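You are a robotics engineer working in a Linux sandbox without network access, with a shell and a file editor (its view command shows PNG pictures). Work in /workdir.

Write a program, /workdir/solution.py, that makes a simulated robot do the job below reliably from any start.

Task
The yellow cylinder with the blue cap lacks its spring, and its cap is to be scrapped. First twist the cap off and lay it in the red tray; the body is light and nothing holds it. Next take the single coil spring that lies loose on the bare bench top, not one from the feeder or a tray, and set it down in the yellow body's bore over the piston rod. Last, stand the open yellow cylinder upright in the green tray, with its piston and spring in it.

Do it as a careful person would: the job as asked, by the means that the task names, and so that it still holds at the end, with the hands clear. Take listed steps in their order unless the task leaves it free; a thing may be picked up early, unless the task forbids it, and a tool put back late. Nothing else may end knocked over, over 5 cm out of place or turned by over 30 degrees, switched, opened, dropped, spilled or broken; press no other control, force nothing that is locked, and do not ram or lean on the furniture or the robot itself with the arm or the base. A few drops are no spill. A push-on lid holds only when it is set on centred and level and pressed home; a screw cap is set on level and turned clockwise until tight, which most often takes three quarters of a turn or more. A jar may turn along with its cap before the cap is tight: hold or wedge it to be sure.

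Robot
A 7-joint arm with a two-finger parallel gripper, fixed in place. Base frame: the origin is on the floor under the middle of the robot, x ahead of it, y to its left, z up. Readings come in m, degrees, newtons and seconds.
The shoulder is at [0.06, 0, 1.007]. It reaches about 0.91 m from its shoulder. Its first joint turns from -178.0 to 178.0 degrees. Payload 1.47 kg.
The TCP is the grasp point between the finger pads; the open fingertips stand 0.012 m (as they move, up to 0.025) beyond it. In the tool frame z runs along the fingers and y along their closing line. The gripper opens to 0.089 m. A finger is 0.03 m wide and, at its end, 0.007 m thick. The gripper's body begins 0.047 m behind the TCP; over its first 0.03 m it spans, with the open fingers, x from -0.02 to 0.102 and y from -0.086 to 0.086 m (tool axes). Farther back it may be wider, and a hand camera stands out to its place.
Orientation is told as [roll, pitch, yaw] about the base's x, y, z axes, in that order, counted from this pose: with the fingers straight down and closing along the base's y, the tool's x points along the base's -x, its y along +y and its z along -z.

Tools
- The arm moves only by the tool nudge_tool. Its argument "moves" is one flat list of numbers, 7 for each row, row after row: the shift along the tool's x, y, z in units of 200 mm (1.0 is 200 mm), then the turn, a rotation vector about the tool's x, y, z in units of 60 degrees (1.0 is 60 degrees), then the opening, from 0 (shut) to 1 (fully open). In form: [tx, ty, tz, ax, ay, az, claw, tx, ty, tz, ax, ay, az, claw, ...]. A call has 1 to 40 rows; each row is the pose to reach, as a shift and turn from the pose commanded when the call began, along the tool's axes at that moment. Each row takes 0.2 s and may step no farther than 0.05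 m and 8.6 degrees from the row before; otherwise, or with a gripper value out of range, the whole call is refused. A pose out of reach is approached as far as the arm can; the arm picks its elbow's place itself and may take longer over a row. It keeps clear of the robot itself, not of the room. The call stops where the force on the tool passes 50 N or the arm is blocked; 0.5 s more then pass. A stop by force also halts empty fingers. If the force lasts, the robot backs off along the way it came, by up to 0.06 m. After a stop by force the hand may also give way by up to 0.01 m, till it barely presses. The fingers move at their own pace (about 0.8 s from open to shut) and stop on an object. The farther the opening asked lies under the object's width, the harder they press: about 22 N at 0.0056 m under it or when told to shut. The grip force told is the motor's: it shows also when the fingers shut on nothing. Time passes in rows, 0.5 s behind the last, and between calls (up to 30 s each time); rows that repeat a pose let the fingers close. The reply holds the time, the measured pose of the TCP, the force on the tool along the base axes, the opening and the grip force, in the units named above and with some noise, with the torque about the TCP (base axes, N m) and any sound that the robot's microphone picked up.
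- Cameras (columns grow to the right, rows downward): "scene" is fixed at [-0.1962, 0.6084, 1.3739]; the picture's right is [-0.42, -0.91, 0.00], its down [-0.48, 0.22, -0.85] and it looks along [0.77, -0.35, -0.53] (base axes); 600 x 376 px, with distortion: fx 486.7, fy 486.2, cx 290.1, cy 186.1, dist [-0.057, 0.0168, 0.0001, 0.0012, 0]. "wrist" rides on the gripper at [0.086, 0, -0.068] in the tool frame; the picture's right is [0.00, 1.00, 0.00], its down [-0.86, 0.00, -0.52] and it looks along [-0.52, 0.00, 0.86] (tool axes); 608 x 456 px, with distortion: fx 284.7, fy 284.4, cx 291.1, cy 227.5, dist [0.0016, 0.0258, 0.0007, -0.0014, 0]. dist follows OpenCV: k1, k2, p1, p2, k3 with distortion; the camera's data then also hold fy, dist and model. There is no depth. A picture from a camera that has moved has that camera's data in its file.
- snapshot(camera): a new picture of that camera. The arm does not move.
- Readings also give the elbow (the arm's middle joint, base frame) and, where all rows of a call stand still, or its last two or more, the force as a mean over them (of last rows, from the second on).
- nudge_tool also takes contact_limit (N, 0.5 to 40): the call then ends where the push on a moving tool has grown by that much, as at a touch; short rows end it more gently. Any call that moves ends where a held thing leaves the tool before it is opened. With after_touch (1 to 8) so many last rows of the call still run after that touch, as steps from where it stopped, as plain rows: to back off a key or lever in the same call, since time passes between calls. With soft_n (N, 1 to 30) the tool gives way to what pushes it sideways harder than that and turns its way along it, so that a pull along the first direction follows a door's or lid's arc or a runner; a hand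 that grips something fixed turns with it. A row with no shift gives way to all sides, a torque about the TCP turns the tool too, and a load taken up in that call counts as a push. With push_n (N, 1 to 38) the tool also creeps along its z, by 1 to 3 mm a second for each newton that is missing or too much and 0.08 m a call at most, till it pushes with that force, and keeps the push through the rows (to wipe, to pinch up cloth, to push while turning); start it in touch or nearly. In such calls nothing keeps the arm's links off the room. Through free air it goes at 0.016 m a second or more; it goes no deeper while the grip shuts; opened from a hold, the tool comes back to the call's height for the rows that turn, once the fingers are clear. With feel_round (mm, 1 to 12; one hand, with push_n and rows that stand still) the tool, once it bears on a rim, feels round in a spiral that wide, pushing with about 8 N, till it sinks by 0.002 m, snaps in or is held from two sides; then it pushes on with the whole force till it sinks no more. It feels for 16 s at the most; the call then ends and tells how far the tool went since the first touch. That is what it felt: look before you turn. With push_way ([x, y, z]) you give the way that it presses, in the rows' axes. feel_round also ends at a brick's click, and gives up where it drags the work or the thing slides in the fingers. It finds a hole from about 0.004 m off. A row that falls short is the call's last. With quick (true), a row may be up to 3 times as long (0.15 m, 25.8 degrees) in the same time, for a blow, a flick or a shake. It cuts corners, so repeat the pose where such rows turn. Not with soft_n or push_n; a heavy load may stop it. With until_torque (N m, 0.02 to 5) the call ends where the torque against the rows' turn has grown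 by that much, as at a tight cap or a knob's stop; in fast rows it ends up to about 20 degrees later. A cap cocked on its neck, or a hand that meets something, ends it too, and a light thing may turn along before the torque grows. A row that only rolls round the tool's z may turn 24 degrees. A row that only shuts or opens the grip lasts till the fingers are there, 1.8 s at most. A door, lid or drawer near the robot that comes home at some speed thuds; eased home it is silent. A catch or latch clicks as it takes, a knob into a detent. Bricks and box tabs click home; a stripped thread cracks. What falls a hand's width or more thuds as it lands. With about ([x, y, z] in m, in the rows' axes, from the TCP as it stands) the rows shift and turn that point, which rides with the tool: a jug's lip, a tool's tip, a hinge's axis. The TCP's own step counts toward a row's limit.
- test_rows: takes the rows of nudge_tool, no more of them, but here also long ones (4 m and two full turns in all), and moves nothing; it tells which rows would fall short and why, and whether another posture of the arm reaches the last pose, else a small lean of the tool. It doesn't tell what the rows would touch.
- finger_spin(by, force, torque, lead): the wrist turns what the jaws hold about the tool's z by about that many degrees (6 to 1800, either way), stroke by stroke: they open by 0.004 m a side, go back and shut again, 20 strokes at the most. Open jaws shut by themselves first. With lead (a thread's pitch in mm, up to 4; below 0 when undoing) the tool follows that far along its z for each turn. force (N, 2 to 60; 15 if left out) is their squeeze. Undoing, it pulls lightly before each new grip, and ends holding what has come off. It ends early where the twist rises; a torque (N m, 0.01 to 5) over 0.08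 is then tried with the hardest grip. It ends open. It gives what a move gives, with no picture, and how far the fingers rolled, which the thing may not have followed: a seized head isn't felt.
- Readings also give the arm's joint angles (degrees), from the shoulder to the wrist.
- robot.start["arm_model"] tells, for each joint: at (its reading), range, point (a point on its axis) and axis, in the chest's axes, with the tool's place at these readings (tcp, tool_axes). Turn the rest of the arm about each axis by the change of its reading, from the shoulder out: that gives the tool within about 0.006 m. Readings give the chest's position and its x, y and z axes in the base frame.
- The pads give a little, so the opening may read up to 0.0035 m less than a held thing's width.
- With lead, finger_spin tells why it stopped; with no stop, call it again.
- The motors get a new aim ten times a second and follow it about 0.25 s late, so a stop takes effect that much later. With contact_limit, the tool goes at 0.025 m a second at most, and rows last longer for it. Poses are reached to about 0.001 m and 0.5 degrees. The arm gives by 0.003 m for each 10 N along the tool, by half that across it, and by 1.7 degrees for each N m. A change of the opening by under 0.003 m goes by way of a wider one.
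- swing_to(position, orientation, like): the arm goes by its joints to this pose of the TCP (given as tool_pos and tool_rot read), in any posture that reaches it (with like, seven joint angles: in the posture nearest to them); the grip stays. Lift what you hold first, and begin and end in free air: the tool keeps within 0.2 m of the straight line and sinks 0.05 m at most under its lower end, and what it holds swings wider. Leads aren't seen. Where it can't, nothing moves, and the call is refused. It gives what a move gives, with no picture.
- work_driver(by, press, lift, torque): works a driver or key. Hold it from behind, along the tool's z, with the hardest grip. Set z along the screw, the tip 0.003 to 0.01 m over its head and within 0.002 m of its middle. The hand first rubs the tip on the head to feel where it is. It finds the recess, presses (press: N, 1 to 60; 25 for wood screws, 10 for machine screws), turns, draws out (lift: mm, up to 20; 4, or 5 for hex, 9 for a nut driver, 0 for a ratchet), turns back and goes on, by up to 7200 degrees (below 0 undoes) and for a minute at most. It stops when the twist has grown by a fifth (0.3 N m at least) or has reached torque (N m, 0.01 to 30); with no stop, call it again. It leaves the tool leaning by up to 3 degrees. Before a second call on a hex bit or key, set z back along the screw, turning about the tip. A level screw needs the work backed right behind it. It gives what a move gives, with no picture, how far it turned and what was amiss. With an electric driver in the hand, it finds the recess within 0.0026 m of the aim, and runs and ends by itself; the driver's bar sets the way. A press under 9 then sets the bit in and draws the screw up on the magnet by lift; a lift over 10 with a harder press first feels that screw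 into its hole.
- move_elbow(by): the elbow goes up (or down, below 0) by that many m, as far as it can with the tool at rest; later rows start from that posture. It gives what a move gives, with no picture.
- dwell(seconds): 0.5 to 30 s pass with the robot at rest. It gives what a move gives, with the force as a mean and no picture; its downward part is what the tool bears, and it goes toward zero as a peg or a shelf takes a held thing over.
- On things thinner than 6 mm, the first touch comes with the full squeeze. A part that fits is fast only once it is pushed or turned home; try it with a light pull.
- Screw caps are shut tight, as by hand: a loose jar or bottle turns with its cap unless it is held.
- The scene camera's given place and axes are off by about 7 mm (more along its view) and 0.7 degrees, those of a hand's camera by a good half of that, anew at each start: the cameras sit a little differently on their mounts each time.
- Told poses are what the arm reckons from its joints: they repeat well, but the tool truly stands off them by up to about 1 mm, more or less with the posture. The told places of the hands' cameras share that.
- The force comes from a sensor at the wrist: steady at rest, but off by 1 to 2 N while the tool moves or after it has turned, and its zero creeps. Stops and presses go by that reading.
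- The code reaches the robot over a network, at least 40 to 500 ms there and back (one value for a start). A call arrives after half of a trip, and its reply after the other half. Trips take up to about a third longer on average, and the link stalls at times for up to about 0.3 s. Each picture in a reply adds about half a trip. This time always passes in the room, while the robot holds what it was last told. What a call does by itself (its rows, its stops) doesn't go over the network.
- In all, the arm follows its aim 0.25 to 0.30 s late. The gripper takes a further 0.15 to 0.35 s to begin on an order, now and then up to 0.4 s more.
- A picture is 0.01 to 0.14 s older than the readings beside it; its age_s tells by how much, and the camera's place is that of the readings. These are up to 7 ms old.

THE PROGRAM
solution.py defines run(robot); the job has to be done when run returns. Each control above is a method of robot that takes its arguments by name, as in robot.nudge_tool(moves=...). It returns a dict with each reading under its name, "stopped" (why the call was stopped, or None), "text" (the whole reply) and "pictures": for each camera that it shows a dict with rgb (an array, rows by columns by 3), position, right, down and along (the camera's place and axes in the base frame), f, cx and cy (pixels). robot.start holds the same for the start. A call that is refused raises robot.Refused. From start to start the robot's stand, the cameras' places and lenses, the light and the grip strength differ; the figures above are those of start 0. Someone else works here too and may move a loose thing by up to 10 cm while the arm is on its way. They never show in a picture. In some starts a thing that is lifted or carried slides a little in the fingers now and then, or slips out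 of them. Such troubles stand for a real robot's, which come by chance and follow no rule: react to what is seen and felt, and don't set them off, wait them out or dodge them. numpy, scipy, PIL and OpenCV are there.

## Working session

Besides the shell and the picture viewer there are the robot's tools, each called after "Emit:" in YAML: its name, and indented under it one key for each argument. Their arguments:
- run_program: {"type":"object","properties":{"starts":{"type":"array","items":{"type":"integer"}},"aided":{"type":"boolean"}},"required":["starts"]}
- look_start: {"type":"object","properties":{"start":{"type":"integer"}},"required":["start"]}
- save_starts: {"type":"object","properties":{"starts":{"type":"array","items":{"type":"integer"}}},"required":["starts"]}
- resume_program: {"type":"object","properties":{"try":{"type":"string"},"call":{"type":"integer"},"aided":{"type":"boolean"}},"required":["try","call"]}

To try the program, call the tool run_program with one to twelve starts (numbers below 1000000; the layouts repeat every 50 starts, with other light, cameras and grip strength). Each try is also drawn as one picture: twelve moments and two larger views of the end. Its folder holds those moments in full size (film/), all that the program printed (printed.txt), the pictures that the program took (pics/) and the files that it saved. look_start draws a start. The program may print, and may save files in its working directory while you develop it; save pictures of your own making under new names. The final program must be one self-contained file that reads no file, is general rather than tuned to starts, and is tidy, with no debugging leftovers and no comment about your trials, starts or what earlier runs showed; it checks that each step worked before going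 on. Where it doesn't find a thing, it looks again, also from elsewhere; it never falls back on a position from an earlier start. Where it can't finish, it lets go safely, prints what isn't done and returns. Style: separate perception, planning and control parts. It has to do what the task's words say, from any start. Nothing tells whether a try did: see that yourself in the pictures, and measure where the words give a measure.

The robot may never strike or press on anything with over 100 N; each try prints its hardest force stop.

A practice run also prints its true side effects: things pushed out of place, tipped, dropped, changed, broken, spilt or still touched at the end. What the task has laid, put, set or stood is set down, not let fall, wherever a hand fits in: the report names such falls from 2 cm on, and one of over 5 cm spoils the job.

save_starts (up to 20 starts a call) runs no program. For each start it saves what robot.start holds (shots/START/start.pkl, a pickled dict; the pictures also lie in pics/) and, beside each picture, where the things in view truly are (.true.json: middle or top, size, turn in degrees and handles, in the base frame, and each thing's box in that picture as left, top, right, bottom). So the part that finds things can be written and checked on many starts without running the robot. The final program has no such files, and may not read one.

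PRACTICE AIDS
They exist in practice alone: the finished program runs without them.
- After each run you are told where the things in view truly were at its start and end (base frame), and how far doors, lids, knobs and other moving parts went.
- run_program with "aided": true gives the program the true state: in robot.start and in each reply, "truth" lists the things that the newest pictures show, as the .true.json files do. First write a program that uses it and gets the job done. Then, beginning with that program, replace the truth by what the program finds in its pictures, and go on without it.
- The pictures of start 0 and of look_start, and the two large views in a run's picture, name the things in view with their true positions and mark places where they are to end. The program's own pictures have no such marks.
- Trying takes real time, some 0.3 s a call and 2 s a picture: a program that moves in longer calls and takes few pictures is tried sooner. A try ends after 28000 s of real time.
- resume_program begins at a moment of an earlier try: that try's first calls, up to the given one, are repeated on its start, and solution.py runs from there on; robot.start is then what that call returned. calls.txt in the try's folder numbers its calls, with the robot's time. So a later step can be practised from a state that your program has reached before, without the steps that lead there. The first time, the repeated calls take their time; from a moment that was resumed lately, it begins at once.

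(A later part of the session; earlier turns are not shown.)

```bash
cd /workdir && wc -l main.py && sed -n 1,420p main.py
```

```text
1013 main.py
"""Rework a cylinder: scrap its cap, fit the loose spring, stand it in the green tray.

Perception turns pictures into poses. Control moves the arm and the gripper. Planning looks,
does the next step that is still open, and checks it. Lengths are in metres and points in the
base frame unless said otherwise.
"""
from collections import namedtuple
from functools import cached_property

import cv2
import numpy as np
from scipy import ndimage, optimize
from scipy.spatial.transform import Rotation

# The parts. Heights count from the part's foot.
BODY_R, BODY_H = 0.020, 0.025
RIM_R = 0.0185                       # middle of the body's outer wall
BORE_WALL_R, BORE_H = 0.0105, 0.0217  # middle and top of the wall round the bore
CAP_R, CAP_H = 0.0197, 0.010
CAP_RIM = 0.004                      # the part of the cap that stands above the body
SPRING_R, SPRING_H = 0.00865, 0.017
WIRE_R = 0.00815
SEATED_TOP = 0.0234                  # top coil of a spring that sits in the bore
TRAY_H, TRAY_FLOOR = 0.025, 0.003

# The hand.
FULL_OPENING = 0.089
FINGERTIP = 0.025                    # how far nearly shut fingertips stand beyond the TCP
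CAMERA_BACK = 0.068                  # how far the wrist camera stands behind the TCP

UP = np.array([0.0, 0.0, 1.0])
NOTHING = np.zeros(3)
ANGLES = np.linspace(0, 2 * np.pi, 48, endpoint=False)
CIRCLE = np.stack([np.cos(ANGLES), np.sin(ANGLES), 0 * ANGLES], axis=1)


class Setback(Exception):
    """A step went wrong in a way that a new look and another attempt may mend."""


class Unfinished(Exception):
    """The job cannot be finished."""


def turn(vector):
    return Rotation.from_rotvec(vector).as_matrix()


def at_height(point, z):
    return np.array([point[0], point[1], z])


def apart(a, b):
    """Distance between two points as seen from above."""
    return float(np.hypot(a[0] - b[0], a[1] - b[1]))


# ---------------------------------------------------------------------------------------------
# Perception
# ---------------------------------------------------------------------------------------------

COLOUR_LEVELS = {"blue": 0.40, "yellow": 0.25, "red": 0.28, "green": 0.16}
HIDDEN_BY = {"blue": (), "yellow": ("blue",), "red": ("blue", "yellow"), "green": ("blue", "yellow")}

SPRING_MATCH = 0.25                  # other fine detail matches a spring's wire less well than this

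Fit = namedtuple("Fit", "pose edges seen agree")
Thing = namedtuple("Thing", "place detail", defaults=[None])


class Camera:
    """Pinhole geometry of one picture; mount is a shift and a turn that correct its given pose."""

    def __init__(self, picture, mount):
        self.picture = picture
        self.focal = np.array([picture["f"], picture.get("fy", picture["f"])])
        self.middle = np.array([picture["cx"], picture["cy"]])
        axes = np.array([picture["right"], picture["down"], picture["along"]], float).T
        self.place = np.array(picture["position"], float) + axes @ mount[:3]
        self.axes = axes @ turn(mount[3:])

    def pixels(self, points):
        local = (points - self.place) @ self.axes
        return local[..., :2] / np.maximum(local[..., 2:], 1e-3) * self.focal + self.middle

    def rays(self, pixels):
        flat = (np.asarray(pixels, float) - self.middle) / self.focal
        return np.concatenate([flat, np.ones_like(flat[..., :1])], axis=-1) @ self.axes.T

    def on_level(self, pixels, z):
        rays = self.rays(pixels)
        return self.place + rays * (z - self.place[2]) / np.minimum(rays[..., 2:], -1e-3)


class View(Camera):
    """An undistorted, white-balanced picture with the maps that the finders work on."""

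    def __init__(self, picture, mount):
        super().__init__(picture, mount)
        rgb = np.asarray(picture["rgb"], np.float32)
        rows, columns = rgb.shape[:2]
        lens = np.diag([*self.focal, 1.0])
        lens[:2, 2] = self.middle
        distortion = np.array(picture.get("dist", np.zeros(5)), float)
        x, y = cv2.initUndistortRectifyMap(lens, distortion, None, lens, (columns, rows), cv2.CV_32FC1)
        rgb = np.maximum(cv2.remap(rgb, x, y, cv2.INTER_CUBIC, borderMode=cv2.BORDER_REPLICATE), 0)
        self.inside = ndimage.binary_erosion((x > 0) & (x < columns - 1) & (y > 0) & (y < rows - 1), iterations=2)

        top = rgb.max(2)
        pale = (top - rgb.min(2) < 0.4 * top) & (top < 250)
        pale &= top >= np.median(top[pale])
        self.rgb = rgb / np.median(rgb[pale], axis=0)
        self.grey = self.rgb.mean(2)

        r, g, b = cv2.split(cv2.GaussianBlur(self.rgb, (0, 0), 0.7))
        top = np.maximum(np.maximum(r, g), b)
        self.chroma = {"blue": b - (r + g) / 2, "yellow": (r + g) / 2 - b,
                       "red": r - (g + b) / 2, "green": g - (r + b) / 2}
        excess = {"blue": b - np.maximum(r, g), "yellow": np.minimum(r, g) - b - np.abs(r - g) / 2,
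                  "red": r - np.maximum(g, b) - np.abs(g - b) / 2, "green": g - np.maximum(r, b)}
        self.masks = {name: excess[name] > level * (top + 0.05) for name, level in COLOUR_LEVELS.items()}
        self.coloured = self.any_of(COLOUR_LEVELS)
        self.dark = ndimage.binary_opening((top < 0.42) & ~self.coloured, iterations=2)

    def any_of(self, colours):
        return np.any([np.zeros_like(self.inside)] + [self.masks[name] for name in colours], axis=0)

    def at(self, image, points):
        """Values of a map where these points appear."""
        return sample(image, self.pixels(points))

    @cached_property
    def bends(self):
        """Second derivatives (xx, xy, yy) of the fine detail: wires show in them, plain edges hardly."""
        level = np.clip(90 * np.log(self.grey / 0.15 + 1), 0, 255)
        detail = (level - cv2.medianBlur(level.astype(np.uint8), 9)) / 90
        return [ndimage.gaussian_filter(detail, 0.8, order=order) for order in ((0, 2), (1, 1), (2, 0))]

    @cached_property
    def plain(self):
        """Pixels well clear of coloured things, of the fingers and of the picture's border."""
        return ~ndimage.binary_dilation(self.coloured | self.dark | ~self.inside, iterations=3)

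    @cached_property
    def texture(self):
        """Amount of fine detail, as a multiple of the camera's grain on a smooth surface."""
        xx, xy, yy = self.bends
        amount = cv2.GaussianBlur(np.sqrt(np.hypot(xx - yy, 2 * xy)), (0, 0), 2)
        return amount / max(np.percentile(amount[self.plain], 40), 0.04)

    @cached_property
    def bare(self):
        """Pixels that look like bare bench top."""
        return self.plain & (self.texture < 1.5) & (self.grey > 0.55)


def sample(image, pixels):
    image = image.astype(np.float32, copy=False)
    return ndimage.map_coordinates(image, [pixels[..., 1], pixels[..., 0]], order=1, mode="nearest")


def blobs(view, colour, least):
    """Contours of the patches of a colour that cover at least so many pixels."""
    mask = cv2.morphologyEx(view.masks[colour].astype(np.uint8), cv2.MORPH_CLOSE, np.ones((3, 3), np.uint8))
    contours = cv2.findContours(mask, cv2.RETR_EXTERNAL, cv2.CHAIN_APPROX_NONE)[0]
    return [contour[:, 0].astype(np.float32) for contour in contours if cv2.contourArea(contour) >= least]


def nearest(things, guess, reach):
    things = [thing for thing in things if apart(thing.place, guess) < reach]
    return min(things, key=lambda thing: apart(thing.place, guess), default=None)


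def best_on_grid(score, span, step, rounds):
    """The shift in a plane that scores best, from a grid that is made finer round by round."""
    shift, count = np.zeros(2), round(span / step)
    for _ in range(rounds):
        line = np.arange(-count, count + 1) * step
        shifts = shift + np.stack(np.meshgrid(line, line), axis=-1).reshape(-1, 2)
        scores = score(shifts)
        shift, count, step = shifts[np.argmax(scores)], 2, step / 2
    return shift, scores.max()


# Outlines: convex shapes are given as points, and fitted to the borders of a colour.

def drum(top, height, radius=BODY_R):
    rim = top + radius * CIRCLE
    return np.vstack([rim, rim - height * UP])


def tray_corners(pose, bench):
    x, y, yaw, length, width = pose
    signs = np.array([[1, 1, 0], [-1, 1, 0], [-1, -1, 0], [1, -1, 0]])
    foot = (signs * [length / 2, width / 2, 0]) @ turn(yaw * UP).T + [x, y, bench]
    return np.vstack([foot, foot + TRAY_H * UP])


def outline(camera, points):
    """Corners, outward normals and side lengths of the shape's outline in the picture."""
    pixels = camera.pixels(points)
    corners = pixels[cv2.convexHull(pixels.astype(np.float32), returnPoints=False)[:, 0]]
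    sides = np.roll(corners, -1, axis=0) - corners
    lengths = np.linalg.norm(sides, axis=1) + 1e-9
    return corners, np.stack([sides[:, 1], -sides[:, 0]], axis=1) / lengths[:, None], lengths


def off_outline(camera, points, pixels):
    """How far these pixels lie outside the shape's outline."""
    corners, normals, _ = outline(camera, points)
    return (pixels @ normals.T - (corners * normals).sum(1)).max(1)


def region(view, points, margin=0):
    mask = np.zeros(view.grey.shape, np.uint8)
    corners = np.clip(outline(view, points)[0], -5000, 5000)
    cv2.fillConvexPoly(mask, np.round(corners * 16).astype(np.int32), 1, shift=4)
    return ndimage.binary_dilation(mask, iterations=margin) if margin else mask > 0


def find_edges(view, colour, points, reach, count=90):
    """Look across the outline at count places for the colour's border, up to reach pixels off.

    Gives the border pixels found, and at how many of the places nothing hid the outline.
    """
    corners, normals, lengths = outline(view, points)
    ends = np.cumsum(lengths)
    along = (np.arange(count) + 0.5) * ends[-1] / count
    side = np.searchsorted(ends, along)
    normals = normals[side]
    spots = corners[side] + (along - ends[side] + lengths[side])[:, None] * normals[:, ::-1] * [-1, 1]
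    steps = np.arange(-reach - 0.5, reach + 0.6, 0.5)

    def across(image, offset):
        return sample(image, spots[:, None] + (steps[:, None] + offset) * normals[:, None])

    fall = across(view.chroma[colour], -1) - across(view.chroma[colour], 1)
    border = (across(view.masks[colour], -2.5) > 0.5) & (across(view.masks[colour], 2.5) < 0.5)
    rows, best = np.arange(count), 1 + np.argmax((fall * border)[:, 1:-1], axis=1)
    before, peak, after = fall[rows, best - 1], fall[rows, best], fall[rows, best + 1]
    between = np.clip((before - after) / (2 * np.minimum(before + after - 2 * peak, -1e-6)), -1, 1)
    edges = spots + (steps[best] + 0.5 * between)[:, None] * normals

    hidden = view.dark | ~view.inside | view.any_of(HIDDEN_BY[colour])
    clear = sample(hidden, spots + 3 * normals) < 0.1
    found = clear & (sample(hidden, edges + 3 * normals) < 0.1) & border[rows, best] & (peak > 0.04)
    return edges[found], int(clear.sum()), count


def fit_outline(view, colour, shape, pose, unit=0.001, reaches=(12, 5, 2.5)):
    """Adjust pose till shape(pose) matches a patch of the colour; None where there is none."""
    pose = np.array(pose, float)
    for reach in reaches:
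        edges, clear, count = find_edges(view, colour, shape(pose), reach)
        if len(edges) < 12:
            return None

        def misses(change):
            return np.append(off_outline(view, shape(pose + change * unit), edges), 0.02 * change)

        pose = pose + unit * optimize.least_squares(
            misses, np.zeros(len(pose)), loss="cauchy", f_scale=reach / 5, max_nfev=25, ftol=1e-4).x
    close = np.abs(off_outline(view, shape(pose), edges)) < 1.5
    return Fit(pose, edges[close], seen=clear / count, agree=close.sum() / clear)


# The cap. Its place is the middle of its top.

def caps_in(view, level=None):
    """Blue discs of the cap's size. Without the level of their top, the size gives the range."""
    for blob in blobs(view, "blue", 40):
        middle, radius = cv2.minEnclosingCircle(blob)
        if level is None:
            top = view.place + view.rays(middle) * view.focal[0] * CAP_R / (radius + 0.5)
            fit = fit_outline(view, "blue", lambda p: drum(p, CAP_RIM, CAP_R), top, reaches=(8, 4, 2))
        else:
            top = view.on_level(middle, level)
            fit = fit_outline(view, "blue", lambda p: drum(at_height(p, level), CAP_RIM, CAP_R), top[:2])
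        if fit and fit.seen > 0.5 and fit.agree > 0.45:
            yield Thing(fit.pose if level is None else at_height(fit.pose, level), fit)


def find_capped_cylinder(view):
    """The cap that has a yellow body under it and no coloured clutter round it."""
    best, best_score = None, 0.3
    for cap in caps_in(view):
        whole = drum(cap.place, CAP_RIM + BODY_H)
        side = region(view, whole) & ~region(view, drum(cap.place, CAP_RIM), 1) & ~view.dark
        around = region(view, whole, 6) & ~region(view, whole, 3)
        if cap.detail.agree > 0.7 and side.sum() >= 25:
            score = view.masks["yellow"][side].mean() - view.coloured[around].mean()
            if score > best_score:
                best, best_score = cap, score
    return best


def fit_mount(sightings, top, level_known):
    """Solve for the wrist camera's mount and the cap's top from views of the cap at rest.

    Sightings are pairs of a picture and the cap's border pixels in it. Also gives the misfit of
    the worst view, in pixels.
    """
    spread = np.array([0.004] * 3 + [0.007] * 3 + [1, 1, 1e-5 if level_known else 1, 0.0003])

    def misses(x):
        shape = drum(top + x[6:9], CAP_RIM, CAP_R + x[9])
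        return [off_outline(Camera(picture, x[:6]), shape, edges) for picture, edges in sightings]

    x = 1e-3 * optimize.least_squares(
        lambda y: np.concatenate(misses(1e-3 * y) + [3e-3 * y / spread]), np.zeros(10), ftol=1e-6).x
    return x[:6], top + x[6:9], max(np.sqrt(np.mean(miss ** 2)) for miss in misses(x))


# The trays. Their place is the middle of their foot.

def trays_in(view, colour, bench):
    for blob in blobs(view, colour, 600):
        ground = view.on_level(cv2.convexHull(blob)[:, 0], bench + 0.7 * TRAY_H)[:, :2]
        (x, y), size, angle = cv2.minAreaRect(ground.astype(np.float32))
        if min(size) < 0.04 or max(size) > 0.25:
            continue
        fit = fit_outline(view, colour, lambda p: tray_corners(p, bench), [x, y, np.radians(angle), *size],
                          unit=np.array([0.001, 0.001, 0.01, 0.001, 0.001]))
        if fit and fit.agree > 0.6:
            within = region(view, tray_corners(fit.pose, bench)) & view.inside & ~view.dark
            if view.any_of((colour,) + HIDDEN_BY[colour])[within].mean() > 0.9:
                yield Thing(at_height(fit.pose, bench), fit.pose)


def tray_holds(tray, place):
    """Whether a part at this place lies inside the tray's walls."""
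    yaw, length, width = tray.detail[2:]
    x, y, _ = np.abs((place - tray.place) @ turn(yaw * UP))
    return x < length / 2 - 0.8 * BODY_R and y < width / 2 - 0.8 * BODY_R


# The open body. Its place is the middle of its foot.

def fit_body(view, foot, span):
    """Match the two bright rings on top of the upright, open body within span of foot."""
    def score(shifts):
        feet = foot + np.pad(shifts, ((0, 0), (0, 1)))[:, None]
        total = 0
        for radius, height in ((RIM_R, BODY_H), (BORE_WALL_R, BORE_H)):
            inner, crest, outer = (np.maximum(0, view.at(view.chroma["yellow"], feet + height * UP + r * CIRCLE))
                                   for r in (radius - 0.0022, radius, radius + 0.0022))
            total += (crest - np.maximum(inner, outer)).mean(1) / (np.percentile(crest, 80, axis=1) + 0.25)
        return total / 2

    shift, match = best_on_grid(score, span, 0.001, rounds=4)
    return Thing(foot + [*shift, 0], match) if match > 0.12 else None


def bodies_in(view, bench):
    for blob in blobs(view, "yellow", 200):
        middle = view.on_level(cv2.minEnclosingCircle(blob)[0], bench + 0.7 * BODY_H)
        in_tray = view.at(view.any_of(("red", "green")), middle + 1.6 * BODY_R * CIRCLE).mean() > 0.5
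        body = fit_body(view, at_height(middle, bench + TRAY_FLOOR * in_tray), 0.012)
        if body:
            yield body


def body_sag(view, foot):
    """How far below foot the yellow reaches on the side that faces the camera; None without yellow."""
    facing = CIRCLE[np.argsort(CIRCLE @ (foot - view.place))[:7]]
    drops = np.arange(-0.02, 0.03, 0.0005)
    side = foot + BODY_R * facing - drops[:, None, None] * UP
    yellow = view.at(view.masks["yellow"], side).mean(1) > 0.5
    return drops[yellow].max() if yellow.any() else None


def body_stands_at(view, foot):
    sag = body_sag(view, foot)
    return sag is not None and abs(sag) < 0.006


def spring_is_seated(view, foot):
    """Whether pale wire runs all round the inside of the bore, and none lies over its wall."""
    pale = view.rgb.min(2)
    wall = foot + BORE_H * UP + BORE_WALL_R * CIRCLE
    light = np.median(view.at(view.rgb.max(2), wall))
    coil = view.at(pale, foot + SEATED_TOP * UP + WIRE_R * CIRCLE).reshape(8, -1).mean(1)
    return np.sort(coil)[1] > 0.2 * light


# The spring. Its place is its middle.

def helix(phase):
    """The spring's wire, about its middle: five turns, of which the first and last lie flat."""
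    turns = np.linspace(0, 5, 141)
    angle = 2 * np.pi * turns + phase
    z = np.interp(turns, [0, 0.75, 4.25, 5], [-0.0081, -0.0078, 0.0078, 0.0081])
    return np.stack([WIRE_R * np.cos(angle), WIRE_R * np.sin(angle), z], axis=-1)


def wire_match(view, wires, glint):
    """How well thin lines in the picture follow each wire; bright ones count glint times as much."""
    pixels = view.pixels(wires)
    way = np.gradient(pixels, axis=-2)
    dx, dy = np.moveaxis(way / (np.linalg.norm(way, axis=-1, keepdims=True) + 1e-9), -1, 0)
    xx, xy, yy = (sample(bend, pixels) for bend in view.bends)
    along = xx * dx * dx + 2 * xy * dx * dy + yy * dy * dy
    across = xx + yy - along
    return (np.sqrt(np.abs(across)) * np.where(across > 0, 1, glint) - np.sqrt(np.abs(along))).mean(-1)


def fit_spring(view, middle, span, axes=np.eye(3), glint=0.8):
    """Match the wire of a spring with these axes, shifted on the level by up to span.

    The detail is the match as a share of the contrast there, which keeps it apart from the blur.
    """
    fits = []
    for phase in ANGLES[::4]:
        wire = middle + helix(phase) @ axes.T
        fits.append(best_on_grid(
            lambda shifts: wire_match(view, wire + np.pad(shifts, ((0, 0), (0, 1)))[:, None], glint),
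            span, 0.0006, rounds=3))
    shift, match = max(fits, key=lambda fit: fit[1])
    middle = middle + [*shift, 0]
    contrast = np.sqrt(np.abs(view.at(view.bends[0] + view.bends[2], middle + helix(0) @ axes.T))).mean()
```

```bash
cd /workdir && sed -n 420,900p main.py
```

```text
    contrast = np.sqrt(np.abs(view.at(view.bends[0] + view.bends[2], middle + helix(0) @ axes.T))).mean()
    return Thing(middle, match / max(contrast, 0.15))


def wiry_spots(view, bench):
    """Patches of fine detail that have the spring's size and bare bench round them."""
    level = bench + SPRING_H / 2
    radius = view.focal[0] * SPRING_R / (view.place[2] - level)
    patchy = cv2.GaussianBlur(np.minimum(view.texture, 3) * view.plain, (0, 0), 0.6 * radius)
    peaks = (patchy == ndimage.maximum_filter(patchy, int(2 * radius) + 1)) & (patchy > 1.4)
    harmless = view.bare | ndimage.binary_dilation(view.coloured, iterations=4)
    for middle in view.on_level(np.argwhere(peaks)[:, ::-1], level):
        within = middle + np.vstack([r * SPRING_R * CIRCLE for r in (0.6, 0.9)])
        around = middle + np.vstack([r * SPRING_R * CIRCLE for r in (2.2, 2.7, 3.2)])
        if (view.at(view.plain & ~view.bare, within).mean() > 0.6
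                and view.at(view.bare, around).mean() > 0.4 and view.at(harmless, around).mean() > 0.65):
            yield Thing(middle)


def springs_in(view, bench, guess, reach):
    """Springs on the bare bench top, the nearest to guess first."""
    spots = [spot.place for spot in wiry_spots(view, bench) if apart(spot.place, guess) < reach]
    for spot in sorted(spots, key=lambda place: apart(place, guess))[:6]:
        spring = fit_spring(view, spot, 0.005)
        if spring.detail > SPRING_MATCH:
            yield spring


def clutter(view, points, own_shape):
    """Share of these points on the bench that are taken by anything but the given shape."""
    return 1 - view.at(view.bare | region(view, own_shape, 7), points).mean()


# ---------------------------------------------------------------------------------------------
# Control
# ---------------------------------------------------------------------------------------------

FINGERS_DOWN = np.diag([-1.0, 1.0, -1.0])


def upright_tool(yaw):
    """Tool axes with the fingers straight down, turned by yaw degrees."""
    return turn(np.radians(yaw) * UP) @ FINGERS_DOWN


class Hand:
    """The arm with its gripper and cameras. Every move starts from the measured pose."""

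    def __init__(self, robot):
        self.robot = robot
        self.reading = robot.start
        self.opening = min(self.width, FULL_OPENING)
        self.load = None                 # width of what is held
        self.mount = np.zeros(6)
        self.shoulder = np.array(robot.start["chest position"]) + robot.start["arm_model"]["point"][0]

    @property
    def place(self):
        return np.array(self.reading["tool_pos"])

    @property
    def axes(self):
        return Rotation.from_euler("xyz", self.reading["tool_rot"], degrees=True).as_matrix() @ FINGERS_DOWN

    @property
    def width(self):
        return self.reading["width"]

    def bearing(self, point):
        """Direction from the shoulder to the point, in degrees."""
        x, y, _ = point - self.shoulder
        return float(np.degrees(np.arctan2(y, x)))

    def picture(self, camera="wrist"):
        picture = self.robot.snapshot(camera=camera)["pictures"][camera]
        return View(picture, self.mount if camera == "wrist" else np.zeros(6))

    def nudge(self, shift=NOTHING, spin=NOTHING, step=0.04, swing=8.0, hold=0, **options):
        """One call: a shift and a turn (rotation vector, degrees) along the base axes.

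        Tells whether the call was stopped; raises Setback where the load has been lost.
        """
        shift, spin = self.axes.T @ shift, self.axes.T @ spin
        count = max(1, int(np.ceil(max(np.linalg.norm(shift) / step, np.linalg.norm(spin) / swing))))
        count = min(count, 40 - hold)
        shares = [row / count for row in range(1, count + 1)] + [1.0] * hold
        claw = self.opening / FULL_OPENING
        moves = [float(value) for share in shares for value in (*shift * share / 0.2, *spin * share / 60, claw)]
        self.reading = self.robot.nudge_tool(moves=moves, **options)
        stopped = self.reading["stopped"] or ""
        left = "left the tool" in stopped
        if self.load is not None and (left or self.width < self.load - 0.004):
            self.load = None
            raise Setback("the part slipped out of the fingers")
        return bool(stopped) and not left

    def go(self, place, axes, within=0.003, step=0.04, swing=8.0):
        """Move through free air, and correct till the measured pose is close; tells whether it is."""
        for _ in range(6):
            shift = place - self.place
            spin = Rotation.from_matrix(axes @ self.axes.T).as_rotvec(degrees=True)
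            if np.linalg.norm(spin) < 1.0:
                if np.linalg.norm(shift) < within:
                    return True
                if np.linalg.norm(shift) < 0.003:    # the joints stick, so that full corrections overshoot
                    shift, spin = 0.7 * shift, NOTHING
            if self.nudge(shift, spin, step, swing):
                raise Setback("the arm was stopped on its way: " + self.reading["stopped"])
        return np.linalg.norm(place - self.place) < within + 0.001

    def rise_to(self, z, step=0.01):
        if self.place[2] < z - 0.002:
            self.go(at_height(self.place, z), self.axes, within=0.002, step=step)

    def feel_down(self, z, force=2.0, step=0.003):
        """Go straight down to z or till something is touched; tells whether something was."""
        return self.nudge((z - self.place[2]) * UP, step=step, contact_limit=force)

    def set_opening(self, opening):
        if opening != self.opening:
            self.opening = opening
            self.nudge(hold=2)

    def grip(self, least, most):
        """Squeeze what is between the fingers, which has to be of a width between these."""
        self.set_opening(least - 0.007)
        self.nudge()
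        if not least < self.width < most:
            raise Setback(f"the fingers closed to {1000 * self.width:.0f} mm, which is not the part's width")
        self.load = self.width

    def release(self):
        self.load = None
        self.set_opening(min(self.width + 0.011, FULL_OPENING))

    def press_and_turn(self, force, degrees):
        """Bear down on what the fingertips touch, and turn it anticlockwise."""
        self.nudge(hold=4, push_n=force)
        self.nudge(spin=degrees * UP, swing=6.0, push_n=force)

    def take_plain_posture(self):
        """Where the arm is twisted, swing it to elbow up with room for the wrist to turn."""
        bearing = self.bearing(self.place)
        plain = [bearing, -10.0, 0.0, 110.0, 0.0, 80.0, -135.0]
        if np.abs(np.subtract(self.reading["joint angles"], plain)).max() > 60:
            self.reading = self.robot.swing_to(
                position=self.place.tolist(), orientation=[0.0, 0.0, bearing - 45], like=plain)


# ---------------------------------------------------------------------------------------------
# Planning
# ---------------------------------------------------------------------------------------------

# Heights of the wrist camera over the bench.
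FAR, MIDDLE, NEAR = 0.29, 0.225, 0.15
# The tool's yaw is counted from the bearing of the work, so that the wrist stays within its range.
USUAL_YAW = -45
GRIP_YAWS = (-45, -30, -60, -15, -75, -90, -105, -120, -135)
# Views of the cap that fix the camera's mount: yaw, height over the cap, tool's x and y offset.
MOUNT_VIEWS = ((-25, 0.21, -0.03, 0.0), (-100, 0.21, 0.03, -0.05), (-170, 0.21, -0.06, 0.05),
               (-170, 0.135, -0.02, 0.0), (-95, 0.135, -0.06, 0.03), (-25, 0.135, -0.02, 0.0))
# Places to look for a missing thing from: degrees round the shoulder, metres towards it, yaw.
SEARCH_VIEWS = ((0, 0.0, -45), (-13, 0.02, -45), (13, 0.02, -45), (0, 0.08, -130),
                (-26, 0.04, -90), (26, 0.04, -90))
TWIST, TWIST_FORCE = 130, 25         # degrees and newtons; the cap comes free after a quarter turn
CARRY = 0.040                        # a carried part's foot clears the bench by this much
SPRING_GRIP, BODY_GRIP = 0.0365, 0.028   # height of the TCP over the gripped part's foot
ATTEMPTS = 6


class Job:
    """Does the three steps in order, and looks whether each holds."""

    def __init__(self, robot):
        self.hand = Hand(robot)
        self.bench = None
        self.places = {}                 # where each thing was last seen
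        self.cap_level = None            # height of the cap's top, while that is known
        self.sightings = []
        self.cap_loose = False
        self.carried = None              # name of the held part, and the pose it was taken from
        self.steps = (("the cap is not in the red tray", self.cap_is_scrapped, self.scrap_cap),
                      ("the spring is not in the bore", self.spring_is_fitted, self.fit_spring),
                      ("the cylinder is not in the green tray", self.body_is_delivered, self.deliver_body))
        self.open_points = [point for point, _, _ in self.steps]

    def do(self):
        """Go through the steps till one whole pass finds nothing left to do."""
        self.persist(self.survey)
        for _ in range(4):
            if not any([self.see_through(*step) for step in self.steps]):
                return

    def persist(self, action):
        for _ in range(ATTEMPTS):
            try:
                return action()
            except Setback as setback:
                print(f"Trying again: {setback}.")
                self.back_off()
        raise Unfinished("too many attempts failed")

    def see_through(self, point, holds, act):
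        """Repeat a step till it is seen to hold; tells whether anything had to be done."""
        for attempt in range(ATTEMPTS + 1):
            if self.persist(holds):
                self.open_points = [other for other in self.open_points if other != point]
                return attempt > 0
            if point not in self.open_points:
                self.open_points.append(point)
            if attempt < ATTEMPTS:
                try:
                    act()
                except Setback as setback:
                    print(f"Trying again: {setback}.")
                    self.back_off()
        raise Unfinished("too many attempts failed")

    def back_off(self):
        """Put a held part back where it was taken, let go, and lift the hand clear."""
        hand = self.hand
        if self.carried and hand.load is not None:
            _, place, axes = self.carried
            try:
                if apart(hand.place, place) > 0.003:
                    hand.rise_to(place[2] + CARRY)
                    hand.go(at_height(place, hand.place[2]), axes)
                hand.feel_down(place[2] - 0.002)
            except Setback as setback:
                print(f"While putting it back: {setback}.")
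        if self.carried:
            self.places[self.carried[0]] = at_height(hand.place, self.bench)
        self.carried = None
        if hand.reading["grip_force"] > 2:
            hand.release()
        hand.load = None
        if self.bench is not None:
            hand.rise_to(self.bench + NEAR - CAMERA_BACK)

    # Looking

    def tool_for(self, place, yaw=USUAL_YAW):
        return upright_tool(self.hand.bearing(place) + yaw)

    def look(self, place, height, axes=None):
        """A picture with the TCP over place and the camera at this height over the bench."""
        hand, z = self.hand, self.bench + height - CAMERA_BACK
        hand.rise_to(min(z, self.bench + NEAR - CAMERA_BACK))
        hand.go(at_height(place, z), self.tool_for(place) if axes is None else axes, within=0.005)
        return hand.picture()

    def spot(self, name, view):
        """The named thing in this view, if it is near enough to where it was to be the same one."""
        guess = self.places[name]
        if name == "cap":
            caps = [cap for cap in caps_in(view, self.cap_level) if -0.02 < cap.place[2] - self.bench < 0.06]
            return nearest(caps, guess, 0.25)
        if name == "body":
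            return nearest(bodies_in(view, self.bench), guess, 0.17)
        if name == "spring":
            return next(springs_in(view, self.bench, guess, 0.3), None)
        return nearest(trays_in(view, name.split()[0], self.bench), guess, 0.5)

    def search_views(self, guess):
        hand = self.hand
        for index, (degrees, inward, yaw) in enumerate(SEARCH_VIEWS):
            reach = at_height(guess - hand.shoulder, 0)
            place = hand.shoulder + turn(np.radians(degrees) * UP) @ reach * (1 - inward / np.linalg.norm(reach))
            yield self.look(place, FAR, self.tool_for(place, yaw))
            if index == 0:
                yield hand.picture("scene")

    def search(self, name):
        if self.carried:
            raise Setback(f"the {name} is no longer in view")
        for view in self.search_views(self.places[name]):
            thing = self.spot(name, view)
            if thing:
                return thing
        raise Setback(f"the {name} was not found")

    def locate(self, name, height, axes=None, steady=0.003):
        """Follow a thing till a look from above finds it where it was last seen."""
        for _ in range(8):
            view = self.look(self.places[name], height, axes)
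            thing = self.spot(name, view)
            settled = thing and apart(thing.place, self.places[name]) < steady
            self.places[name] = (thing or self.search(name)).place
            if settled:
                return thing, view
        raise Setback(f"the {name} is not seen at rest")

    def freest_tool(self, view, place, own_shape, spots):
        """Tool axes that put these spots (x and y in tool axes) over the barest bench."""
        def cost(yaw):
            points = at_height(place, self.bench) + spots @ self.tool_for(place, yaw)[:, :2].T
            return round(8 * clutter(view, points, own_shape))
        return self.tool_for(place, min(GRIP_YAWS, key=cost))

    def approach(self, name, radius, height):
        """Hover close over a part with the fingers open and turned to where there is room."""
        self.hand.set_opening(2 * radius + 0.012)
        fingers = np.array([(x, side * (radius + y)) for x in (-0.016, -0.008, 0, 0.008, 0.016)
                            for y in (0.006, 0.012, 0.018, 0.024) for side in (-1, 1)])
        for _ in range(4):
            rough, view = self.locate(name, MIDDLE, steady=0.02)
            shape = drum(at_height(rough.place, self.bench + height), height, radius)
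            axes = self.freest_tool(view, rough.place, shape, fingers)
            thing, _ = self.locate(name, NEAR, axes)
            if apart(thing.place, rough.place) < 0.01:
                return thing, axes
        raise Setback(f"the {name} is not seen at rest")

    # Handling

    def take(self, name, place, axes, widths, still_there):
        """Lower the open fingers round a part till the TCP is at place, look once more, and grip."""
        hand = self.hand
        if not hand.go(at_height(place, hand.place[2]), axes, within=0.001):
            raise Setback(f"the {name} is out of reach")
        if hand.feel_down(place[2] + 0.001, force=3.0, step=0.005):
            raise Setback(f"the fingers met something on their way down to the {name}")
        hand.go(place, axes, within=0.0008)
        if not still_there(hand.picture()):
            raise Setback(f"the {name} has moved")
        hand.grip(*widths)
        self.carried = name, hand.place, axes

    def set_in_tray(self, tray, over_floor, clearance):
        """Carry the held part to the tray's middle and set it down there.

        over_floor is the TCP's height over the part's foot when it was gripped; clearance() looks
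        at the part and gives how much farther down it hangs by now.
        """
        hand, name = self.hand, self.carried[0]
        sag = 0.0
        for _ in range(10):
            goal = at_height(self.places[tray], self.bench + CARRY + over_floor + sag)
            hand.rise_to(goal[2])
            way = at_height(goal - hand.place, 0)
            if np.linalg.norm(way) > 0.14:
                goal = goal - 0.11 * way / np.linalg.norm(way)
            hand.go(goal, self.tool_for(goal), step=0.025)
            view = hand.picture()
            sag = clearance(view)
            seen = self.spot(tray, view)
            if seen:
                self.places[tray] = seen.place
                if apart(seen.place, hand.place) < 0.006:
                    break
            elif apart(self.places[tray], hand.place) < 0.006:
                raise Setback(f"the {tray} is no longer in view")
        else:
            raise Setback(f"the {tray} is not seen at rest")
        floor = self.bench + TRAY_FLOOR + over_floor
        if not hand.feel_down(floor - 0.006) or hand.place[2] > floor + sag + 0.012:
            raise Setback(f"the {name} did not come to rest on the floor of the {tray}")
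        hand.release()
        self.places[name], self.carried = at_height(hand.place, self.bench), None

    # Getting to know the bench

    def survey(self):
        hand = self.hand
        cap = self.first_sight()
        hand.take_plain_posture()
        self.bench = cap[2] - BODY_H - CAP_RIM
        self.places["cap"] = cap
        hand.go(at_height(cap, max(hand.place[2] - 0.06, cap[2] + 0.2)), self.tool_for(cap), within=0.01)
        seen = nearest(caps_in(hand.picture()), cap, 0.17)
        if not seen:
            self.bench = None
            raise Setback("the capped cylinder is not where it first seemed to be")
        self.settle_cap(seen.place)
        hand.set_opening(0.018)
        self.fix_mount()
        for name in ("red tray", "green tray", "spring"):
            self.places[name] = self.places["cap"]

    def first_sight(self):
        """Roughly where the capped cylinder's top is, from here or from a sweep round the shoulder."""
        hand = self.hand
        start = hand.place - hand.shoulder
        for degrees in (0, 30, 60, 30, 0, -30, -60):
            place = hand.shoulder + turn(np.radians(degrees) * UP) @ start
            if apart(place, hand.place) > 0.01:
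                hand.take_plain_posture()
                hand.go(place, self.tool_for(place), within=0.02)
            for camera in ("wrist", "scene"):
                cap = find_capped_cylinder(hand.picture(camera))
                if cap:
                    return cap.place
        raise Unfinished("no yellow cylinder with a blue cap was found")

    def settle_cap(self, top):
        """Take over a new estimate of the top of the cap while that sits on the body."""
        self.places["cap"], self.bench = top, top[2] - BODY_H - CAP_RIM

    def fix_mount(self):
        """View the cap from all round to learn how the wrist camera really sits."""
        hand, self.sightings = self.hand, []
        for index in range(4 * len(MOUNT_VIEWS)):
            yaw, height, x, y = MOUNT_VIEWS[index % len(MOUNT_VIEWS)]
            top = self.places["cap"]
            axes = self.tool_for(top, yaw)
            view = self.look(top + axes @ [x, y, 0], height + BODY_H + CAP_RIM, axes)
            cap = self.spot("cap", view)
            if not cap or cap.detail.seen < 0.9:
                self.places["cap"] = at_height((cap or self.search("cap")).place, top[2])
                continue
            self.sightings.append((view.picture, cap.detail.edges))
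            mount, top, misfit = fit_mount(self.sightings, top, level_known=False)
            if misfit > 0.9 or np.linalg.norm(mount[:3]) > 0.02:
                self.sightings, mount, top = [], np.zeros(6), cap.place
            hand.mount = mount
            self.settle_cap(top)
            if len(self.sightings) == len(MOUNT_VIEWS):
                self.cap_level = top[2]
                return
        raise Setback("the views of the cap do not agree")

    # Step 1: the cap

    def cap_is_scrapped(self):
        tray, view = self.locate("red tray", MIDDLE, steady=0.01)
        return self.cap_loose and any(tray_holds(tray, cap.place) and cap.place[2] < self.bench + TRAY_H
                                      for cap in caps_in(view))

    def scrap_cap(self):
        hand = self.hand
        self.touch_cap()
        on_body = self.cap_level > self.bench + BODY_H
        if not self.cap_loose:
            hand.press_and_turn(TWIST_FORCE, TWIST)
            self.cap_loose = True
        hand.rise_to(self.cap_level + FINGERTIP + 0.025, step=0.005)

        cap, axes = self.approach("cap", BODY_R, self.cap_level - self.bench)

        def still_there(view):
            return nearest(caps_in(view, self.cap_level), cap.place, 0.004)

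        over_top = FINGERTIP - 0.006
        self.take("cap", cap.place + over_top * UP, axes, (0.032, 0.043), still_there)
        self.cap_level = None
        hand.rise_to(hand.place[2] + 0.012, step=0.003)
        if on_body:
            self.places["body"] = at_height(cap.place, self.bench)
            if not body_stands_at(hand.picture(), self.places["body"]):
                self.cap_loose = False
                raise Setback("the body came up with the cap")
        self.set_in_tray("red tray", over_top + CAP_H, lambda view: 0.0)

    def touch_cap(self):
        """Stand the nearly shut fingertips on the middle of the cap, which gives its height."""
        hand = self.hand
        hand.set_opening(0.018)
        rough, _ = self.locate("cap", MIDDLE, steady=0.02)
        axes = self.tool_for(rough.place, USUAL_YAW if self.cap_loose else -20 - TWIST)
        top = self.locate("cap", rough.place[2] - self.bench + 0.14, axes)[0].place
        hand.go(top + (FINGERTIP + 0.018) * UP, axes, within=0.001)
        if not nearest(caps_in(hand.picture(), top[2]), top, 0.005):
            raise Setback("the cap has moved")
        if not hand.feel_down(top[2] + FINGERTIP - 0.015, force=3.0, step=0.002):
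            raise Setback("the fingertips did not meet the cap")
        self.cap_level = hand.place[2] - FINGERTIP
        if self.sightings:
            top = at_height(top, self.cap_level)
            hand.mount = fit_mount(self.sightings, top, level_known=True)[0]
            self.sightings = []
            self.settle_cap(top)

    # Step 2: the spring

    def spring_is_fitted(self):
        self.locate("body", MIDDLE, steady=0.02)
        axes = self.tool_for(self.places["body"])
        view = self.look(self.places["body"] - 0.035 * axes[:, 0], NEAR, axes)
        body = self.spot("body", view)
        if not body:
            raise Setback("the body has moved")
```

```bash
cd /workdir; cat dev.py; cat ed.py; cat sm.py; cat lv.sh; ls; ls runs | tail -40
```

```text
# ---- dev logging ----
import functools as _ft, time as _time, traceback as _tb
_LOG=open('log.txt','w')
def _log(*a): _LOG.write(' '.join(str(x) for x in a)+'\n'); _LOG.flush()
np.set_printoptions(precision=4,suppress=True,linewidth=250)
_N=[0]
def _short(r):
    if isinstance(r,Thing): return f"Thing({r.place},{(round(r.detail.seen,2),round(float(r.detail.agree),2)) if isinstance(r.detail,Fit) else np.round(r.detail,3) if r.detail is not None else None})"
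    if isinstance(r,tuple): return '('+','.join(_short(x) for x in r)+')'
    if isinstance(r,View): return 'view'
    if isinstance(r,np.ndarray) and r.shape==(3,3): return 'R%s'%np.round(Rotation.from_matrix(r@FINGERS_DOWN).as_euler('xyz',degrees=True))
    return str(r)
def _wrap(owner,name,show=lambda a:''):
    f=getattr(owner,name) if owner else globals()[name]
    @_ft.wraps(f)
    def g(*a,**k):
        try: r=f(*a,**k)
        except Exception as e: _log('   !!',name,repr(e)[:150]); raise
        _log('   >',name,show(a),_short(r)); return r
    if owner: setattr(owner,name,g)
    else: globals()[name]=g
for _n in ('fit_mount','body_sag','body_stands_at','spring_is_seated','find_capped_cylinder'): _wrap(None,_n)
_wrap(None,'fit_spring',lambda a:'')
_wrap(Job,'spot',lambda a:a[1])
for _n in ('freest_tool','spring_foot','ease_spring_in','cap_is_scrapped','spring_is_fitted','body_is_delivered','scrap_cap','fit_spring','deliver_body','touch_cap','survey'): _wrap(Job,_n)
class _Robot:
    def __init__(s,r): s.r=r; s.start=r.start; s.Refused=r.Refused
    def __getattr__(s,n):
        def g(**k):
            r=getattr(s.r,n)(**k); _N[0]+=1
            if n=='snapshot':
                tr=''
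                if 'truth' in r:
                    for nm in ('finished narrow-bore cylinder','cylinder cap','coil spring'):
                        t=[x for x in r['truth'] if x['name']==nm]
                        if t: t=min(t,key=lambda t:np.linalg.norm(t['centre'][:2])); tr+=f" {nm.split()[-1]}{t['centre']}t{t.get('tilt')}"
                _log(_N[0],'snap',k['camera'],tr)
            else: _log(_N[0],n[:5],'t',r['t'],r['tool_pos'],r['tool_rot'],'F',r['force'],'w',r['width'],'g',r['grip_force'],'J',[round(r['joint angles'][i]) for i in (0,2,6)],{a:b for a,b in k.items() if a!='moves'} or '',(r['stopped'] or '')[:70],r.get('sound',''))
            return r
        return g
_run=run
def run(robot):
    t=_time.process_time()
    try: _run(_Robot(robot))
    except Exception: _log(_tb.format_exc()); raise
    _log('cpu',_time.process_time()-t)
class Ed:
    def __init__(s,f='main.py'): s.f=f; s.s=open(f).read()
    def rep(s,a,b):
        assert s.s.count(a)==1,(s.s.count(a),a); s.s=s.s.replace(a,b)
    def between(s,a,b,new):
        i=s.s.index(a); j=s.s.index(b,i); s.s=s.s[:i]+new+s.s[j:]
    def save(s):
        open(s.f,'w').write(s.s); open('solution.py','w').write(open('main.py').read()+open('dev.py').read())
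import sys,glob,re,os
pre=sys.argv[1] if len(sys.argv)>1 else sorted(glob.glob('runs/*'))[-1].split('/')[1][:3]
for d in sorted(glob.glob(f'runs/{pre}_*'),key=lambda d:int(d.split('start')[1])):
    L=open(d+'/log.txt').read().split('\n'); n=0; ev=[]
    for l in L:
        m=re.match(r'(\d+) ',l)
        if m: n=int(m[1])
        if '!!' in l or 'Traceback' in l: ev.append(f'{n}:'+l.strip()[3:90])
        if re.search(r'spot (cap|body|spring) None',l): ev.append(f'{n}:'+l.strip()[2:])
        if 'ease_spring_in  False' in l: ev.append(f'{n}:ease False')
        m=re.search(r'body_sag  (0\.00[3-9]|0\.0[1-9])',l)
        if m: ev.append(f'{n}:sag {m[1]}')
        m=re.search(r'freest_tool  R\[.* (-\d\d+)\.\]',l)
        if m and int(m[1])<-20: ev.append(f'{n}:yaw {m[1]}')
    P=open(d+'/printed.txt').read().strip().split('\n')
    print(d[5:],n,'|',P[-1][:40],'|',' ; '.join(ev)[:700])
# lv.sh run from to
awk -v a=$2 -v b=$3 '/^[0-9]+ /{n=$1} n>=a && n<=b' runs/$1/log.txt | sed -E 's/ F \[[^]]*\]//; s/nudge t [0-9.]+ //; s/ J \[[^]]*\]//; s/snap wrist //; s/cylinder/B/; s/, /,/g; s/stopped in row [0-9]+: the force.*/TOUCH/; s/([0-9]\.[0-9]{4})[0-9]+/\1/g' | cut -c1-140
dev.py
ed.py
exp1.py
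exp2.py
exp3.py
exp4.py
exp5.py
exp6.py
lg.sh
lib0.py
log.txt
lv.sh
main.py
mont.py
mounts.pkl
pics
runs
shots
sm.py
solution.py
src
start0
summ.py
summ2.py
t1.py
t10.py
t11.py
t2.py
t3.py
t4.py
t5.py
t6.py
t7.py
t8.py
t9.py
v
004_start0
005_start0
006_start0
007_start0
008_start0
009_start0
010_start0
011_start0
012_start0
013_start0
014_start0
015_start0
016_start3
017_start1
017_start2
017_start4
017_start5
017_start6
017_start7
017_start8
017_start9
018_start10
018_start45
019_start11
019_start12
019_start13
019_start14
019_start15
019_start16
019_start17
019_start18
019_start19
019_start20
019_start28
019_start37
```

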